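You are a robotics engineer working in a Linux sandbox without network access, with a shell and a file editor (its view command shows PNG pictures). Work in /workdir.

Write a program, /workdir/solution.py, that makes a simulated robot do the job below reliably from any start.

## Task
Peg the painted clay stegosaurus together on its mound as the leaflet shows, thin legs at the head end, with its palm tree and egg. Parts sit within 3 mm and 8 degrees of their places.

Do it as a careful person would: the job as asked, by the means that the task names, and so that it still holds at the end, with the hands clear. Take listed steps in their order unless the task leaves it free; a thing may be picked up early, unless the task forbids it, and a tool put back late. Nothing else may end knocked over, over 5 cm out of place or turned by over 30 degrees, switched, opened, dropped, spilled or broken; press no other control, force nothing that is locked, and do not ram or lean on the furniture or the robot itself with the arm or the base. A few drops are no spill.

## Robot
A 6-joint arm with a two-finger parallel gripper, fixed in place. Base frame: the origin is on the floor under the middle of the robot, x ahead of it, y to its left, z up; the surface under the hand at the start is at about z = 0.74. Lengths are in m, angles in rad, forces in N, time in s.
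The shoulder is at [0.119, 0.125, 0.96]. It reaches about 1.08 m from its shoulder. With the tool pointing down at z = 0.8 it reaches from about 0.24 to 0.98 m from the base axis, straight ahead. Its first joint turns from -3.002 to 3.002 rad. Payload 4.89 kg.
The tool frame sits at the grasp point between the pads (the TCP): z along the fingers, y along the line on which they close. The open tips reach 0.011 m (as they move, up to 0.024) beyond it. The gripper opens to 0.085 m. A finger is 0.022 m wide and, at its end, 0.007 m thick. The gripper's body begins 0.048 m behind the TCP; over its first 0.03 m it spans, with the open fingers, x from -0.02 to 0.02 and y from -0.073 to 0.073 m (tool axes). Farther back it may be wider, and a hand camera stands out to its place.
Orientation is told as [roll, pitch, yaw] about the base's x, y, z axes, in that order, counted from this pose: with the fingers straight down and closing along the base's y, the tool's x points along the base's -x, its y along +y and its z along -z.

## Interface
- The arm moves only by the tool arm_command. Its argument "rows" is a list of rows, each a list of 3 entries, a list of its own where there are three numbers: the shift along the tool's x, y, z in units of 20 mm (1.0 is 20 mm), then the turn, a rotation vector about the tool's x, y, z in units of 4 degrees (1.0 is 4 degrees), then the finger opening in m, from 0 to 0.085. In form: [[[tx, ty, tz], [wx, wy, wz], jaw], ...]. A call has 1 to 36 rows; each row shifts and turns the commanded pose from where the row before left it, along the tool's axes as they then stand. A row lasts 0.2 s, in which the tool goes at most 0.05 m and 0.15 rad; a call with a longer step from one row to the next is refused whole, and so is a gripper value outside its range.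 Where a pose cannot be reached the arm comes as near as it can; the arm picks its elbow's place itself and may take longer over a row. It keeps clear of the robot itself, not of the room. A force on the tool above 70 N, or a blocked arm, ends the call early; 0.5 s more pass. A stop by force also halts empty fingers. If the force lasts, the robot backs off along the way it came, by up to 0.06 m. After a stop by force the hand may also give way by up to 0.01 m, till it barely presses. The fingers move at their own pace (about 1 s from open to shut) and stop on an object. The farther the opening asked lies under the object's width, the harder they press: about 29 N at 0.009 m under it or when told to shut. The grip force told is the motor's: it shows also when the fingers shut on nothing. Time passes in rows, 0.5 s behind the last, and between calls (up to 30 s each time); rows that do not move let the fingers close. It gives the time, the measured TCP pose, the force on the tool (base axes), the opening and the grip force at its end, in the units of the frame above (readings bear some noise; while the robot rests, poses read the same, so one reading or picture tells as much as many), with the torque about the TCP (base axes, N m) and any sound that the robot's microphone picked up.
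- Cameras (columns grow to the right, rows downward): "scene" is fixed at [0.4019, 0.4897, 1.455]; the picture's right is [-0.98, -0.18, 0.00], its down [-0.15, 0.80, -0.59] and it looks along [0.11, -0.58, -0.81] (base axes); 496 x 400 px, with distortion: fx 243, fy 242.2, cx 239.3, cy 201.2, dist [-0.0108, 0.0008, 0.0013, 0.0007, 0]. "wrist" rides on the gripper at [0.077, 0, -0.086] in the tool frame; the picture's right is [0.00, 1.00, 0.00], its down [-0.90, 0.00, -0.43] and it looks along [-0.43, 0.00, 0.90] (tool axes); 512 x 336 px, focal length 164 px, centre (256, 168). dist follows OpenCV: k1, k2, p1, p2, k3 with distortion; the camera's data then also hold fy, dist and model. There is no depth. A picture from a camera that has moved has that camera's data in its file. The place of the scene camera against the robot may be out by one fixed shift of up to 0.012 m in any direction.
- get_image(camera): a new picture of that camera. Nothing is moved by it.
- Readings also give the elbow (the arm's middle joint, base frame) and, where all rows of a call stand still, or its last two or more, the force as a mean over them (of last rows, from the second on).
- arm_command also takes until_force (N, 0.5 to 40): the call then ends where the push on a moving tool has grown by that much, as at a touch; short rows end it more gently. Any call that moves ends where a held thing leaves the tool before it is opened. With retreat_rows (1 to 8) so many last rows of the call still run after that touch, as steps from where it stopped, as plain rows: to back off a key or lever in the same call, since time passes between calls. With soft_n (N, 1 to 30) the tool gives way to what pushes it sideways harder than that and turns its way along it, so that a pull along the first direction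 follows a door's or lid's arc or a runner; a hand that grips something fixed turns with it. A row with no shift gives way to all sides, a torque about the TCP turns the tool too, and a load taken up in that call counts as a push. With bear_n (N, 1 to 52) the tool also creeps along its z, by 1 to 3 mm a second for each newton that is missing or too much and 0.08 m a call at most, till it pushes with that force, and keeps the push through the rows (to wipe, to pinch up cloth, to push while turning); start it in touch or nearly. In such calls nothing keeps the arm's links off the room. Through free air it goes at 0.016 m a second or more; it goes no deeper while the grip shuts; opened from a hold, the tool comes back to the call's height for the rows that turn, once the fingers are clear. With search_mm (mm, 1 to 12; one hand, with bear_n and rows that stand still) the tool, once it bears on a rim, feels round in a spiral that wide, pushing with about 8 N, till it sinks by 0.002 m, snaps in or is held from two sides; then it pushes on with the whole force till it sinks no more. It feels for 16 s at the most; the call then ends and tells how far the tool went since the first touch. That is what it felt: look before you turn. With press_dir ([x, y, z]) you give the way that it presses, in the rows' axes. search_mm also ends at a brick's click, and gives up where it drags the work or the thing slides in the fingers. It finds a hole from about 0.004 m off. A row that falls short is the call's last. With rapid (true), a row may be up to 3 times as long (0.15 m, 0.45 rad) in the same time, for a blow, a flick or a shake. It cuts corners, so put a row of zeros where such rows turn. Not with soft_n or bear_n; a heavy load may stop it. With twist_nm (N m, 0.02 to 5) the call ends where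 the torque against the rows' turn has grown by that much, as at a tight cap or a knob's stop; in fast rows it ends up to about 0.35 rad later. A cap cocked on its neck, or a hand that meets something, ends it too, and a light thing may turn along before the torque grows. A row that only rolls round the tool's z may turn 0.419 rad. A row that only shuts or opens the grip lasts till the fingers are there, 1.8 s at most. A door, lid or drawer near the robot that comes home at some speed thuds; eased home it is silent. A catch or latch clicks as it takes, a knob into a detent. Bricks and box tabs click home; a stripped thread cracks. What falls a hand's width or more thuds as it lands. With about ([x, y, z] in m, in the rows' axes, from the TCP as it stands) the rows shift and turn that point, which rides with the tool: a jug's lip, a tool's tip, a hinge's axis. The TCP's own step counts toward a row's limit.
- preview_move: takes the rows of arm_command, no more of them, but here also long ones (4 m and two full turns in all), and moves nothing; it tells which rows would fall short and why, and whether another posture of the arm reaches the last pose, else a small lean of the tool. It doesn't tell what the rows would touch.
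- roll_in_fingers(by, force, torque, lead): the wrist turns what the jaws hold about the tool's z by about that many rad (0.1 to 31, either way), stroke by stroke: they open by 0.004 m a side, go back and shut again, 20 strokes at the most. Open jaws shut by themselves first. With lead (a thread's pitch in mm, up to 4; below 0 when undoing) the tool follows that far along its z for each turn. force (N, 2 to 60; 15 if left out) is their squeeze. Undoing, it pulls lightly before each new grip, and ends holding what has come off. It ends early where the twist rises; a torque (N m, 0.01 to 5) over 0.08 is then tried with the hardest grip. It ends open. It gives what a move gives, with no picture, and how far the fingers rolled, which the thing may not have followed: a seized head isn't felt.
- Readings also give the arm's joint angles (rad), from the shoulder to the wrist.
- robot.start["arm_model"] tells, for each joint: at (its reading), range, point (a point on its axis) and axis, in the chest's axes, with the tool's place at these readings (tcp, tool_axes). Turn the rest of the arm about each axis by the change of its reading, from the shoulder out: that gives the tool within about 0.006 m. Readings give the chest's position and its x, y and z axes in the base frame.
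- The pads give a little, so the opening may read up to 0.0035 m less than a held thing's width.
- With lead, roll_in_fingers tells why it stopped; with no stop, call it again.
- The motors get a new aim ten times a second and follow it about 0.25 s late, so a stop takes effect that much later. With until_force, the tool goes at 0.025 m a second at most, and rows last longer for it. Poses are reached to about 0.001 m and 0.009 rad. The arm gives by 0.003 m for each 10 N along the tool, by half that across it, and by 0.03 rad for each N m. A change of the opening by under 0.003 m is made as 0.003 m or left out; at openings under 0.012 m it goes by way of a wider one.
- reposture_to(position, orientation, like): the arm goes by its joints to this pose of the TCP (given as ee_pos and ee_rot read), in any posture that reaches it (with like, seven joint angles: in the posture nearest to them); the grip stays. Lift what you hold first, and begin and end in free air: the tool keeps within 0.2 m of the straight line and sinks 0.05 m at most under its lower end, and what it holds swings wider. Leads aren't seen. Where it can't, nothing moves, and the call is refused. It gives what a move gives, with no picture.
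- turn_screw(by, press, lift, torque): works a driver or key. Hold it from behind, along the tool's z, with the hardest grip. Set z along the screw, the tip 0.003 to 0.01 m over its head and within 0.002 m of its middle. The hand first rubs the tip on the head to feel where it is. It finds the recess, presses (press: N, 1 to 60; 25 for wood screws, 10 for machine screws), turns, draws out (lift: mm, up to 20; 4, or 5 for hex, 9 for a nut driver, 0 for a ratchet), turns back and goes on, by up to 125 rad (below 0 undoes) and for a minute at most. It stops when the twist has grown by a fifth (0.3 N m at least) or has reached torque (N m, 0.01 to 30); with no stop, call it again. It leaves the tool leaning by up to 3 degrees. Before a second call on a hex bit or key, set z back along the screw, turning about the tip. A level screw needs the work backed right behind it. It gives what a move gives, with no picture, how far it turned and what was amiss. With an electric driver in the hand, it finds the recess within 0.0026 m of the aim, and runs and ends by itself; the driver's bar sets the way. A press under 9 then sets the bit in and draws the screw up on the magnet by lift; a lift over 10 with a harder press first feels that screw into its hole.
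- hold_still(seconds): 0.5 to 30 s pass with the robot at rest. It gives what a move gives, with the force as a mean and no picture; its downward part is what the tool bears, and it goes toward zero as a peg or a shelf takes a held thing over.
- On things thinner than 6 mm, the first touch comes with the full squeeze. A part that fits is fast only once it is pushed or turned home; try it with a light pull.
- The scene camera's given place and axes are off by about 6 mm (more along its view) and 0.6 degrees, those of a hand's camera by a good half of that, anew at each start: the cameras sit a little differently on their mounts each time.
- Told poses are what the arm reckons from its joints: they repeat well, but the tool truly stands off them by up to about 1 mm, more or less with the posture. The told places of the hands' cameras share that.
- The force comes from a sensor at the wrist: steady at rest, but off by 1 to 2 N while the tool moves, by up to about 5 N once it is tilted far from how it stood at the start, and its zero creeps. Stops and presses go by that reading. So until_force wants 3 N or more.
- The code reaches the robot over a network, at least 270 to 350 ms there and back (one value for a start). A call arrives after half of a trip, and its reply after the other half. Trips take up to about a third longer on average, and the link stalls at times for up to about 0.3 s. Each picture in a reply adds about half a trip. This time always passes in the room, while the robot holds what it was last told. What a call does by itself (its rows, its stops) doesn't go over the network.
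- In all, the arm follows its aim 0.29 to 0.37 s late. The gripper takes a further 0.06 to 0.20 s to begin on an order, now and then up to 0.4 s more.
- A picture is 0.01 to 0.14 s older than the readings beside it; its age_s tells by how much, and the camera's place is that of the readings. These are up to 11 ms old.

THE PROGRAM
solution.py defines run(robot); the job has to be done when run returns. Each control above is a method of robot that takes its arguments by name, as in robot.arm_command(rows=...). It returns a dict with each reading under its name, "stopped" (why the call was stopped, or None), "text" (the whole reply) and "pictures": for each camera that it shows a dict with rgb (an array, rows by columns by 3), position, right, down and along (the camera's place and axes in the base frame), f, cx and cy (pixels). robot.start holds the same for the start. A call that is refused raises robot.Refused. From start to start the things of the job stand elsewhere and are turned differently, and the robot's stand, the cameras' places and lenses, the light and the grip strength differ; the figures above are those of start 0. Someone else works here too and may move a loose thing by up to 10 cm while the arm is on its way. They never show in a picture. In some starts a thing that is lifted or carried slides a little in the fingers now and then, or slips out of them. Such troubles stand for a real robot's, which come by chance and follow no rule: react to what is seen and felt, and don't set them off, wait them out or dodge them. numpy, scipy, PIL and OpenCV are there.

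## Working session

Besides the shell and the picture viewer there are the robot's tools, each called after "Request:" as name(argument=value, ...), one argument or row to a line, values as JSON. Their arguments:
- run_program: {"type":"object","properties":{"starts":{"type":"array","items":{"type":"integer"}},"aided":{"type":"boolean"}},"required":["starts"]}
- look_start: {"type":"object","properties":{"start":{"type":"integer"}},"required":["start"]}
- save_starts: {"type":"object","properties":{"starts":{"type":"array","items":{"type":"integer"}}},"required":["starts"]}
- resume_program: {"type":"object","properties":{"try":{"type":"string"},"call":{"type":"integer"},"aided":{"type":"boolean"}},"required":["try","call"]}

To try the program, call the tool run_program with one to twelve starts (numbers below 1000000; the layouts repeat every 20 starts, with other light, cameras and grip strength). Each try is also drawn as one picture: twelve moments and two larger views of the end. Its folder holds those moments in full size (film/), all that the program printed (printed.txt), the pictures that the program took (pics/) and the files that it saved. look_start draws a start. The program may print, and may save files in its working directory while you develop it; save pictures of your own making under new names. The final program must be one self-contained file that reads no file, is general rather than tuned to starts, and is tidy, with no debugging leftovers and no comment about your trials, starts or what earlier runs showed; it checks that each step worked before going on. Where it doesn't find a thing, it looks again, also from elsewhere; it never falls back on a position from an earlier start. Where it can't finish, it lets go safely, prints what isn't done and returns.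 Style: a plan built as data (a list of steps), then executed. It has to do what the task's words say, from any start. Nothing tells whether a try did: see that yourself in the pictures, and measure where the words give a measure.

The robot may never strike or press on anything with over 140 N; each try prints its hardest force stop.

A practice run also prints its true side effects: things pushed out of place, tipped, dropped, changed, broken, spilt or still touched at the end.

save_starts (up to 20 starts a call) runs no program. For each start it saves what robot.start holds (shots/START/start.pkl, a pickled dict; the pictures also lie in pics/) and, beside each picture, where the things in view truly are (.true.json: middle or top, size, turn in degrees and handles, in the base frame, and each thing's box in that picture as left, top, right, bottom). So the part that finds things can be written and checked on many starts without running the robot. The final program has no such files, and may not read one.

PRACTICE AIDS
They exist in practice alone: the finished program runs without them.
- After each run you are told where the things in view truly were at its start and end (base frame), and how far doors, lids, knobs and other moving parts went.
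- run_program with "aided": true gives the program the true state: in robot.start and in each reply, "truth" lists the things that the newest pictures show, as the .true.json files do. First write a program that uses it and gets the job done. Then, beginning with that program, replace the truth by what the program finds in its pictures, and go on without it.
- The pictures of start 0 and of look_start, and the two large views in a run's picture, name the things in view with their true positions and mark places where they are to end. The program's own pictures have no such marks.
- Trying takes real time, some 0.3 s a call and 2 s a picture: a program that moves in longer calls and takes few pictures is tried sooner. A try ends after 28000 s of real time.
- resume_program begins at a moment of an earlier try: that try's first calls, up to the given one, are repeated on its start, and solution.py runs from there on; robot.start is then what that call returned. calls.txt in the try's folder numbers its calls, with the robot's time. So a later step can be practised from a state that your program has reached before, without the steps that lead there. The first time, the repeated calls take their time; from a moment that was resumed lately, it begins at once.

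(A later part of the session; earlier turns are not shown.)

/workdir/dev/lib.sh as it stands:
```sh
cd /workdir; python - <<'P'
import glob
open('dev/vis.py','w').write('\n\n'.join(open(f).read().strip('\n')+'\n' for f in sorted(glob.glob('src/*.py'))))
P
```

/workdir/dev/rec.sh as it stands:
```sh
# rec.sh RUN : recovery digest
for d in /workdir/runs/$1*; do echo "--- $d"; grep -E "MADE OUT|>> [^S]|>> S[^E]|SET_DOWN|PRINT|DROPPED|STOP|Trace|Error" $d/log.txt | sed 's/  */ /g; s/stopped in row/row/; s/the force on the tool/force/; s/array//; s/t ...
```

```bash
cd /workdir && wc -l src/*.py && mkdir -p dev/src_023 && cp src/*.py dev/src_023/ && cat dev/build.sh
```

```text
    86 src/a_geom.py
   218 src/b_kit.py
    68 src/c_hand.py
   532 src/d_vision.py
   128 src/e_arm.py
    43 src/f_plan.py
   241 src/g_scene.py
   230 src/h_ways.py
    75 src/i_peg.py
   431 src/j_job.py
  2052 total
# usage: build.sh final | build.sh dev [stop step name]
cd /workdir; bash dev/lib.sh; cp dev/vis.py solution.py
if [ "$1" = dev ]; then cat dev/hooks.py >> solution.py; echo "STOP_AT = '$2'" >> solution.py; fi
python -m py_compile solution.py && wc -l solution.py
```

```bash
cd /workdir && bash dev/rec.sh 022 200 | head -150
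```

```text
--- /workdir/runs/022_start10
DROPPED red plate
 MADE OUT red plate  score 0.89 (([650., -69., 777.]), 'roll -0', '', 'plate err [-1.2 0.1 -2.4] yaw -98.0 (-99.7) tilt 75 (72.9)') cpu 3
 429.5 go_down/feel [647. -84. 789.5] yaw -99 lean [-0. 36.7] e [-0.5 -0.4 -0.9] F [-0.5 -1.4 0.2] w 21.8 STOP row 7: force changed by as much as was asked; the commanded pose now lies on the row's li
 MADE OUT red plate  score 0.93 (([644., -65., 777.]), 'roll -0', 'standing', 'plate err [-0.5 0. 1.5] yaw -90.0 (89.0) tilt 0 (0.0)') cpu 3
PRINT The stegosaurus is complete.
--- /workdir/runs/022_start11
DROPPED front yellow plate
 MADE OUT yellow plate  score 0.83 (([583., -65., 772.]), 'roll 0', 'standing', 'plate err [ 0.3 0.8 -1. ] yaw -89.0 (89.7) tilt 0 (0.0)') cpu 3
PRINT The stegosaurus is complete.
--- /workdir/runs/022_start14
DROPPED palm trunk
 MADE OUT palm trunk  score 0.00 None cpu 0
 MADE OUT palm trunk  score 0.81 (([729., -65., 815.]), 'roll -0', 'standing', 'trunk err [-1.2 -0.2 -0.8] yaw -85.0 (0.0) tilt 0 (0.0)') cpu 4
PRINT The stegosaurus is complete.
--- /workdir/runs/022_start15
DROPPED front orange plate
 MADE OUT orange plate  score 0.86 (([611., -66., 761.]), 'roll 107', '', 'plate err [-0.1 -0.8 -0.4] yaw 35.0 (29.9) tilt 105 (106.5)') cpu 3
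PRINT Stopped: there is no room for the hand at the front orange plate.
--- /workdir/runs/022_start16
DROPPED hind yellow plate
 MADE OUT yellow plate  score 0.89 (([670., -51., 765.]), 'roll 58', '', 'plate err [-0.3 -0.3 -1.8] yaw -86.0 (-86.8) tilt 61 (57.9)') cpu 3
 MADE OUT yellow plate  score 0.81 (([643., -65., 773.]), 'roll -0', 'standing', 'plate err [-0.3 0.3 -1.6] yaw -91.0 (87.6) tilt 0 (0.0)') cpu 3
DROPPED outer tail spike
 MADE OUT tail spike  score 0.10 (([836., -23., 760.]), 'roll 0', '', 'spike err [-94. 22. 72.3] yaw -88.0 (91.9) tilt 4 (80.0)') cpu 3
 MADE OUT tail spike  score 0.12 (([ 843., -173., 760.]), 'roll 0', '', 'spike err [-163.8 -13.3 0.5] yaw -93.0 (103.5) tilt 109 (90.0)') cpu 3
 679.0 scan/travel [710.4 421.7 938. ] yaw 1 lean [-0.1 0. ] e [-4.5 -0.4 -5.3] F [0.4 0.4 0.2] w 85.1 STOP None 
PRINT outer tail spike: the arm was stopped on its way
 MADE OUT tail spike  score 0.85 (([ 680., -186., 762.]), 'roll -180', '', 'spike err [-0.6 0.1 -1.5] yaw -93.0 (178.9) tilt 109 (110.0)') cpu 3
 >> SET_DOWN cpu 60
 MADE OUT tail spike  score 0.89 (([616., 330., 760.]), 'roll 177', '', 'spike err [-1.3 0. -1.5] yaw -87.0 (-178.9) tilt 93 (90.0)') cpu 3
 >> PUT_BACK cpu 67
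 >> SET_DOWN cpu 67
 MADE OUT tail spike  score 0.92 (([616., 332., 760.]), 'roll 1', '', 'spike err [-1.1 -0.5 -1.5] yaw -86.0 (3.7) tilt 93 (90.0)') cpu 3
 >> PUT_BACK cpu 73
 >> SET_DOWN cpu 73
 MADE OUT tail spike  score 0.93 (([616., 335., 760.]), 'roll -1', '', 'spike err [-1. -0.1 -1.5] yaw -74.0 (-2.9) tilt 93 (90.0)') cpu 3
 MADE OUT tail spike  score 0.90 (([579., -7., 775.]), 'roll 6', '', 'spike err [-0.4 -0.3 -1. ] yaw 180.0 (67.2) tilt 7 (7.6)') cpu 3
 MADE OUT tail spike  score 0.87 (([577., -7., 775.]), 'roll -6', '', 'spike err [-0.8 -0.4 -1. ] yaw -114.0 (-178.6) tilt 9 (7.9)') cpu 3
 MADE OUT tail spike  score 0.91 (([577., -6., 776.]), 'roll -0', 'standing', 'spike err [ 0. 0.8 -1.2] yaw -145.0 (-0.0) tilt 3 (0.0)') cpu 3
PRINT The stegosaurus is complete.
```

```bash
cd /workdir && cat src/a_geom.py src/b_kit.py src/c_hand.py
```

```text
"""Peg the clay stegosaurus together on its mound, in the order of the leaflet.

The wrist camera is first calibrated on the holes of the mound. Parts are found by their paint and
measured by fitting outline models to the pictures. PLAN lists the steps; each one is picked,
measured in the hand, pegged in under a force guard, let go and checked by eye.
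"""
from collections import namedtuple
from itertools import chain, islice, permutations, product

import cv2
import numpy as np
from scipy.optimize import least_squares
from scipy.spatial import ConvexHull
from scipy.spatial.transform import Rotation

MM = 0.001
DEG = np.pi / 180
X, Y, Z = np.eye(3)


# ---------------------------------------------------------------------------------------------
# Poses: 4 x 4 matrices, metres and radians
# ---------------------------------------------------------------------------------------------

def pose(place=(0, 0, 0), axes=np.eye(3)):
    T = np.eye(4)
    T[:3, :3], T[:3, 3] = axes, place
    return T


def turn(vector, about=(0, 0, 0)):
    """The rotation by this rotation vector about a point."""
    R = Rotation.from_rotvec(vector).as_matrix()
    return pose(np.asarray(about) - R @ about, R)


def flat_pose(x, y, z, yaw):
    return pose((x, y, z)) @ turn(Z * yaw)


def shifted(T, shift):
    return pose(shift) @ T


def at_height(T, z):
    return shifted(T, Z * (z - T[2, 3]))


def inverse(T):
    return pose(-T[:3, :3].T @ T[:3, 3], T[:3, :3].T)


def apply(T, points):
    return np.asarray(points) @ T[:3, :3].T + T[:3, 3]


def unit(vector):
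    return vector / np.linalg.norm(vector)


def rotvec(T):
    return Rotation.from_matrix(T[:3, :3]).as_rotvec()


def heading(T):
    return np.arctan2(T[1, 0], T[0, 0])


def roll_of(T):
    return np.arctan2(T[2, 1], T[2, 2])


def angle_between(a, b):
    return np.arccos(np.clip(a @ b, -1, 1))


def swing(a, b):
    """The shortest rotation vector that takes direction a to direction b."""
    axis = np.cross(a, b)
    size = np.linalg.norm(axis)
    return axis / size * angle_between(a, b) if size > 1e-9 else np.zeros(3)


def ramp(value, zero, one):
    return np.clip((value - zero) / (one - zero), 0, 1)


# ---------------------------------------------------------------------------------------------
# The kit. Sizes are in mm. A part's frame has its origin at the foot, x toward the head, z up.
# ---------------------------------------------------------------------------------------------

MOUND_HEIGHT = 20 * MM
RACK_HEIGHT = 14 * MM
BOARD_THICKNESS = 12 * MM
TABLE_GUESS = 0.74

Piece = namedtuple("Piece", "paint points normal", defaults=[None])

# A solid is bounded by planes that face these ways.
FACINGS = np.unique([np.round(unit(np.array(v, float)), 6) for v in product(range(-2, 3), repeat=3) if any(v)], axis=0)


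def lathe(profile, count=24):
    """Points of a round solid, from (z, radius) pairs."""
    angles = np.arange(count) * 2 * np.pi / count
    return np.array([[r * np.cos(a), r * np.sin(a), z] for z, r in profile for a in angles]) * MM


def loft(sections, power=2.0, count=40):
    """Points of a flat-bellied solid, from (x, half width, half height, middle height) sections."""
    angles = np.arange(count) * 2 * np.pi / count
    ring = np.c_[np.cos(angles), np.sin(angles)]
    ring = np.sign(ring) * abs(ring) ** (2 / power)
    return np.array([[x, w * a, max(0, z + h * b)] for x, w, h, z in sections for a, b in ring]) * MM


def block(xs, ys, zs):
    return np.array(list(product(xs, ys, zs)), float) * MM


def round_hole(x, y, z, radius):
    return Piece("hole", lathe([(z, radius)], 16) + np.array([x, y, 0]) * MM, Z)


class Kind:
    """A sort of part: convex pieces, how it stands at the start, and where it is gripped.

    symmetry: the turns about z that leave it the same (0 for a round part).
    stand: the height of its foot over the board. sunk: how deep it stands in its rack.
    grip: the point between the pads, the width there, and how far the tips reach past that point.
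    wobble: the degrees by which it may tilt between the pads.
    play: how far it may stand from where it was fixed, in mm along and degrees about its own axes.
    rolls: whether it is long and round about x, so that it may lie on its side or back.
    """

    def __init__(self, name, pieces, symmetry=1, stand=0.0, grip=((0, 0, 0), 0, 0), wobble=0.0,
                 play=(1, 1, 0.05, 0.01, 0.01, 0.3), rolls=False):
        self.name, self.pieces, self.symmetry = name, pieces, symmetry
        self.wobble, self.play, self.rolls = wobble, play, rolls
        self.paint = pieces[0].paint
        self.stand = stand * MM
        self.sunk = RACK_HEIGHT - self.stand if stand else 0.0
        self.grip_point, self.width, self.overlap = np.array(grip[0]) * MM, grip[1] * MM, grip[2] * MM
        self.solids = [piece.points for piece in pieces if piece.paint != "hole"]
        self.points = np.vstack(self.solids)
        self.middle = (self.points.min(0) + self.points.max(0)) / 2
        painted = np.vstack([piece.points for piece in pieces if piece.paint == self.paint])
        self.paint_middle = (painted.min(0) + painted.max(0)) / 2
        self.paint_radius = np.linalg.norm(painted - self.paint_middle, axis=1).max()
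        self.painted_area = ConvexHull(painted).area / 4
        self.radius = np.linalg.norm(self.points - self.middle, axis=1).max()
        self.bounds = np.array([(points @ FACINGS.T).max(0) for points in self.solids])
        self.skin = np.vstack([skin_points(points, np.clip(self.radius / 20, 2.5 * MM, 6 * MM))
                               for points in self.solids])

    def gap(self, points):
        """The least distance of points in this frame from the part; below 0 where one lies inside."""
        points = points[np.linalg.norm(points - self.middle, axis=1) < self.radius + 0.03]
        heights = points @ FACINGS.T
        return min((heights - bounds).max(1).min(initial=0.03) for bounds in self.bounds)


class Thing:
    """A part and its pose; home is the pose that it began with, views are the pictures that it was found in.

    standing: whether it stands upright on the board or in a rack.
    """

    def __init__(self, kind, T, views=(), standing=False):
        self.kind, self.pose, self.home, self.views, self.standing = kind, T, T, list(views), standing

    @property
    def middle(self):
        return apply(self.pose, self.kind.middle)

    def solids(self):
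        return [apply(self.pose, points) for points in self.kind.solids]

    def hides(self, eye, points):
        """Which points lie behind this thing, as seen from the eye."""
        back = inverse(self.pose)
        start = apply(back, eye)
        rays = apply(back, points) - start
        passing = np.linalg.norm(np.cross(self.kind.middle - start, rays), axis=1) / np.linalg.norm(rays, axis=1)
        near, hidden = passing < self.kind.radius, np.zeros(len(points), bool)
        if near.any():
            rates = rays[near] @ FACINGS.T + 1e-12
            for bounds in self.kind.bounds:
                shares = (bounds - FACINGS @ start) / rates
                enter, leave = np.where(rates < 0, shares, 0).max(1), np.where(rates > 0, shares, 9).min(1)
                hidden[near] |= (enter < leave) & (enter < 0.98)
        return hidden


def skin_points(points, gap):
    """Points spread over the surface of a convex solid, about a gap apart."""
    faces = points[ConvexHull(points, qhull_options="QJ").simplices]
    spread = []
    for a, b, c in faces:
        n = int(max(np.linalg.norm(b - a), np.linalg.norm(c - a), np.linalg.norm(c - b)) / gap) + 1
        i, j = np.triu_indices(n + 1)
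        spread.append(a + np.outer(i / n, b - a) + np.outer((j - i) / n, c - a))
    spread = np.vstack(spread)
    return spread[np.unique(np.round(spread / gap), axis=0, return_index=True)[1]]


def leg_kind(name, radius):
    return Kind(name, [
        Piece("green", lathe([(18.3, radius - 0.17), (44.5, radius - 0.68), (46, radius - 1.68)], 32)),
        Piece("cuff", lathe([(12, radius), (17.5, radius)])),
        Piece(None, lathe([(0, 1.8), (1.5, 2.6), (12, 2.6)], 12)),
        Piece("peg", lathe([(46, 2.6), (54.5, 2.6), (56, 1.7)], 12)),
    ], symmetry=0, stand=2, grip=((0, 0, 30), 2 * radius, 12))


def plate_kind(paint, half_width, waist, top):
    outline = [(5.5, 15), (half_width, waist - 1), (half_width, waist + 1), (1.2, top)]
    blade = np.vstack([block((-x, x), (-3.2, 3.2), [z]) for x, z in outline])
    return Kind(paint + " plate", [Piece(paint, blade), Piece(paint, block((-5.7, 5.7), (-2.6, 2.6), (0, 16)))],
                symmetry=2, stand=2, grip=((0, 0, 28), 7, 6))


def body_kind():
    half = [(0, 28, 41.3), (22, 27.8, 40.5), (40, 25.9, 39), (54, 23.3, 34), (64, 20.4, 29.8), (71.7, 16.5, 24)]
    pieces = [Piece("green", loft([(s * x, w, h, 15.7) for x, w, h in half for s in (-1, 1) if x or s > 0], 2.38))]
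    for x, z, slope in [(-52, 50.4, 2.1), (-27, 55.4, 0.75), (0, 56.6, 0), (27, 55.4, -0.75), (52, 50.4, -2.1)]:
        rim = np.vstack([block([x + s * 6.1], (-3.03, 3.03), [z + s * slope]) for s in (-1, 1)])
        pieces.append(Piece("hole", rim, Z))
    pieces += [Piece("hole", block([s * 71.7], (-4, 4), (10, 18)), s * X) for s in (-1, 1)]
    return Kind("body", pieces, symmetry=2, grip=((0, 0, 22), 57, 10), play=(1.5, 1, 0.2, 0.4, 0.4, 0.7), rolls=True)


def crown_kind():
    angles = np.arange(16) * np.pi / 8
    leaf = np.array([[17.85 + 8.8 * np.cos(a), 5.2 * np.sin(a), z] for a in angles for z in (11.4, 15.8)]) * MM
    pieces = [Piece("green", apply(turn(Z * k * np.pi / 4), leaf)) for k in range(8)]
    return Kind("palm crown", pieces + [Piece("green", lathe([(0, 8.4), (20, 8), (26, 3)]))],
                symmetry=8, grip=((0, 0, 13.5), 54, 8.5))


THIN_LEG = leg_kind("thin leg", 10)
THICK_LEG = leg_kind("thick leg", 13)
BODY = body_kind()
HEAD = Kind("head", [
    Piece("green", loft([(0, 14.76, 15.6, 10.72), (31.3, 11.59, 12.17, 10.84)])),
    Piece("green", loft([(29.3, 11.83, 11.18, 9.67), (34.3, 13.55, 13.06, 9.89), (41.3, 13.69, 13.69, 9.6),
                         (49.3, 11.64, 12.32, 9.64), (56.3, 9.34, 9.33, 9.19), (61.3, 5.28, 5.43, 9.51),
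                         (63, 2, 1.8, 9.57)])),
    Piece("peg", block((-17.3, 0), (-4, 4), (7, 15))),
], grip=((27, 0, 10.5), 26, 7.5), rolls=True)
HEAD_EYES = np.array([[46.5, 11, 17], [46.5, -11, 17]]) * MM
TAIL = Kind("tail", [
    Piece("green", loft([(0, 14.87, 15.7, 10.4), (-30.8, 12.84, 13.33, 9), (-62.8, 9.97, 11.97, 7.78),
                         (-88.8, 7.54, 8.44, 7.06), (-91.1, 5.53, 6.21, 7)])),
    Piece("peg", block((0, 17.5), (-4, 4), (7, 15))),
    round_hole(-48, 0, 20.7, 2.06), round_hole(-76, 0, 16.6, 2.06),
], grip=((-30, 0, 9.5), 26, 7), play=(1.5, 1, 0.4, 1, 1, 1), rolls=True)
YELLOW_PLATE = plate_kind("yellow", 9.5, 24.3, 34.9)
ORANGE_PLATE = plate_kind("orange", 11.1, 26.5, 40)
RED_PLATE = plate_kind("red", 12.5, 29.6, 47)
SPIKE = Kind("tail spike", [
    Piece("cream", lathe([(17.2, 5), (20, 6.2), (26, 5.9), (34, 4), (43.5, 0.8)], 20)),
    Piece("peg", lathe([(0, 1.1), (1.2, 1.8), (17, 1.8)], 12)),
], symmetry=0, stand=1, grip=((0, 0, 22.5), 12, 5.5), wobble=3)
EGG = Kind("egg", [
    Piece("blue", lathe([(0, 6), (3.5, 8), (11, 9.7), (17, 9.6), (22, 7.7), (25.5, 5), (27.8, 1)], 32)),
], symmetry=0, stand=7, grip=((0, 0, 14.5), 20, 4))
TRUNK = Kind("palm trunk", [
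    Piece("bark", lathe([(12, 8.6), (60, 7.9), (110.5, 6.85)])),
    Piece(None, lathe([(0, 2), (1.5, 3), (12, 3)], 12)),
    Piece("peg", lathe([(111, 3.2), (119, 3.2), (121, 2)], 12)),
], symmetry=0, stand=2, grip=((0, 0, 90), 15.2, 8), play=(0.5, 0.5, 0.2, 1, 1, 0.01))
CROWN = crown_kind()

# The mound's frame lies on its top, amid the four leg holes; the egg's hollow is at the head end.
MOUND_HOLES = np.array([[30, 15.5, 0], [30, -15.5, 0], [-30, 15.5, 0], [-30, -15.5, 0], [-82, -43, 0]]) * MM
MOUND_OUTLINE = np.array([[128 * np.sign(np.cos(a)) * abs(np.cos(a)) ** 0.5,
                           72 * np.sign(np.sin(a)) * abs(np.sin(a)) ** 0.5, z]
                          for a in np.arange(40) * np.pi / 20 for z in (-20, 0)]) * MM
MOUND = Kind("mound", [Piece(None, MOUND_OUTLINE), round_hole(75, 36, 0, 9)]
             + [round_hole(x, y, 0, 2.8) for x, y, _ in MOUND_HOLES / MM])


def rack_hole(kind):
    """The radius in mm of the hole in which a part stands in its rack; 0 for a slot."""
    return 0 if kind.symmetry else {SPIKE: 2.3, EGG: 9}.get(kind, 3.2)


def rack_kind(slots):
    """The strip that holds parts of these kinds at these poses; its frame lies on its top."""
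    places = np.array([T[:2, 3] for _, T in slots]) / MM
    pieces = [Piece(None, block(*zip(places.min(0) - 19, places.max(0) + 19), (-RACK_HEIGHT / MM, 0)))]
    for (kind, T), (x, y) in zip(slots, places):
        if rack_hole(kind):
            pieces.append(round_hole(x, y, 0, rack_hole(kind)))
        else:
            pieces.append(Piece("hole", apply(at_height(T, 0), block((-6.5, 6.5), (-3.4, 3.4), [0])), Z))
    return Kind("rack", pieces)


# What the kit holds, in the order in which it is told apart: large things first.
CONTENTS = [BODY, TAIL, HEAD, CROWN, THICK_LEG, THICK_LEG, THIN_LEG, THIN_LEG, TRUNK, EGG, RED_PLATE,
            ORANGE_PLATE, ORANGE_PLATE, YELLOW_PLATE, YELLOW_PLATE, SPIKE, SPIKE]


# ---------------------------------------------------------------------------------------------
# The hand, as boxes in the tool frame
# ---------------------------------------------------------------------------------------------

DOWN = pose(axes=np.diag([-1.0, 1.0, -1.0]))
WIDE_OPEN = 0.085
ARM_BASE, HOUSING_RADIUS = np.array([0.06, 0, 0.96]), 0.06


def tip_reach(opening):
    """How far the finger tips stand beyond the tool point."""
    return 0.024 - 0.057 * (1 - np.sqrt(1 - ((opening / 2 - 0.0063) / 0.057) ** 2))


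def finger_boxes(opening):
    """Pads, finger links and palm, each as its low and its high corner."""
    tip, inner = tip_reach(opening) / MM, opening / 2 / MM
    boxes = [[(-20, -73, -80), (20, 73, -48)]]
    for half_depth, near, far, low, high in [
            (11, inner, inner + 7.5, tip - 38, tip),
            (11, inner + 6, inner + 14, tip - 38, tip - 17),
            (19.5, inner + 1, inner + 20, tip - 52, tip - 38),
            (19.5, min(inner + 1, 0.6 * inner + 8), min(inner + 45, 75), -50, tip - 50)]:
        boxes += [[(-half_depth, near, low), (half_depth, far, high)],
                  [(-half_depth, -far, low), (half_depth, -near, high)]]
    return np.array(boxes) * MM


WRIST_BOXES = np.array([[(-39, -48, -135), (39, 48, -72)], [(-52, -52, -300), (52, 52, -135)],
                        [(30, -24, -125), (102, 24, -76)]]) * MM


def hand_boxes(opening):
    return np.concatenate([finger_boxes(opening), WRIST_BOXES])


def box_clearance(boxes, points):
    """The least distance of any point from any box; below 0 where one lies inside."""
    points = points[((points > boxes[:, 0].min(0) - 0.02) & (points < boxes[:, 1].max(0) + 0.02)).all(1)]
    if len(points) == 0:
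        return 0.02
    gaps = np.maximum(boxes[:, None, 0] - points, points - boxes[:, None, 1])
    return (np.linalg.norm(np.maximum(gaps, 0), axis=2) + np.minimum(gaps.max(2), 0)).min()


def box_corners(boxes):
    return np.array([corner for box in boxes for corner in product(*box.T)])


def lowest(T, points):
    return apply(T, points)[:, 2].min()


def way_out(tool):
    """The steepest direction in which the open pads slide off a part."""
    closing = tool[:3, 1]
    return unit(Z - closing * closing[2])


def wrist_joints(tool):
    """The middles of the wrist's three housings, from the hand back to the forearm."""
    last = tool[:3, 3] - 0.242 * tool[:3, 2]
    x, y, _ = last - ARM_BASE
    bearing = np.arctan2(y, x) - np.arcsin(0.134 / np.hypot(x, y))
    left = np.array([-np.sin(bearing), np.cos(bearing), 0])
    middle = last + 0.1 * unit(np.cross(left, tool[:3, 2]))
    return np.array([last, middle, middle - 0.134 * left])
```

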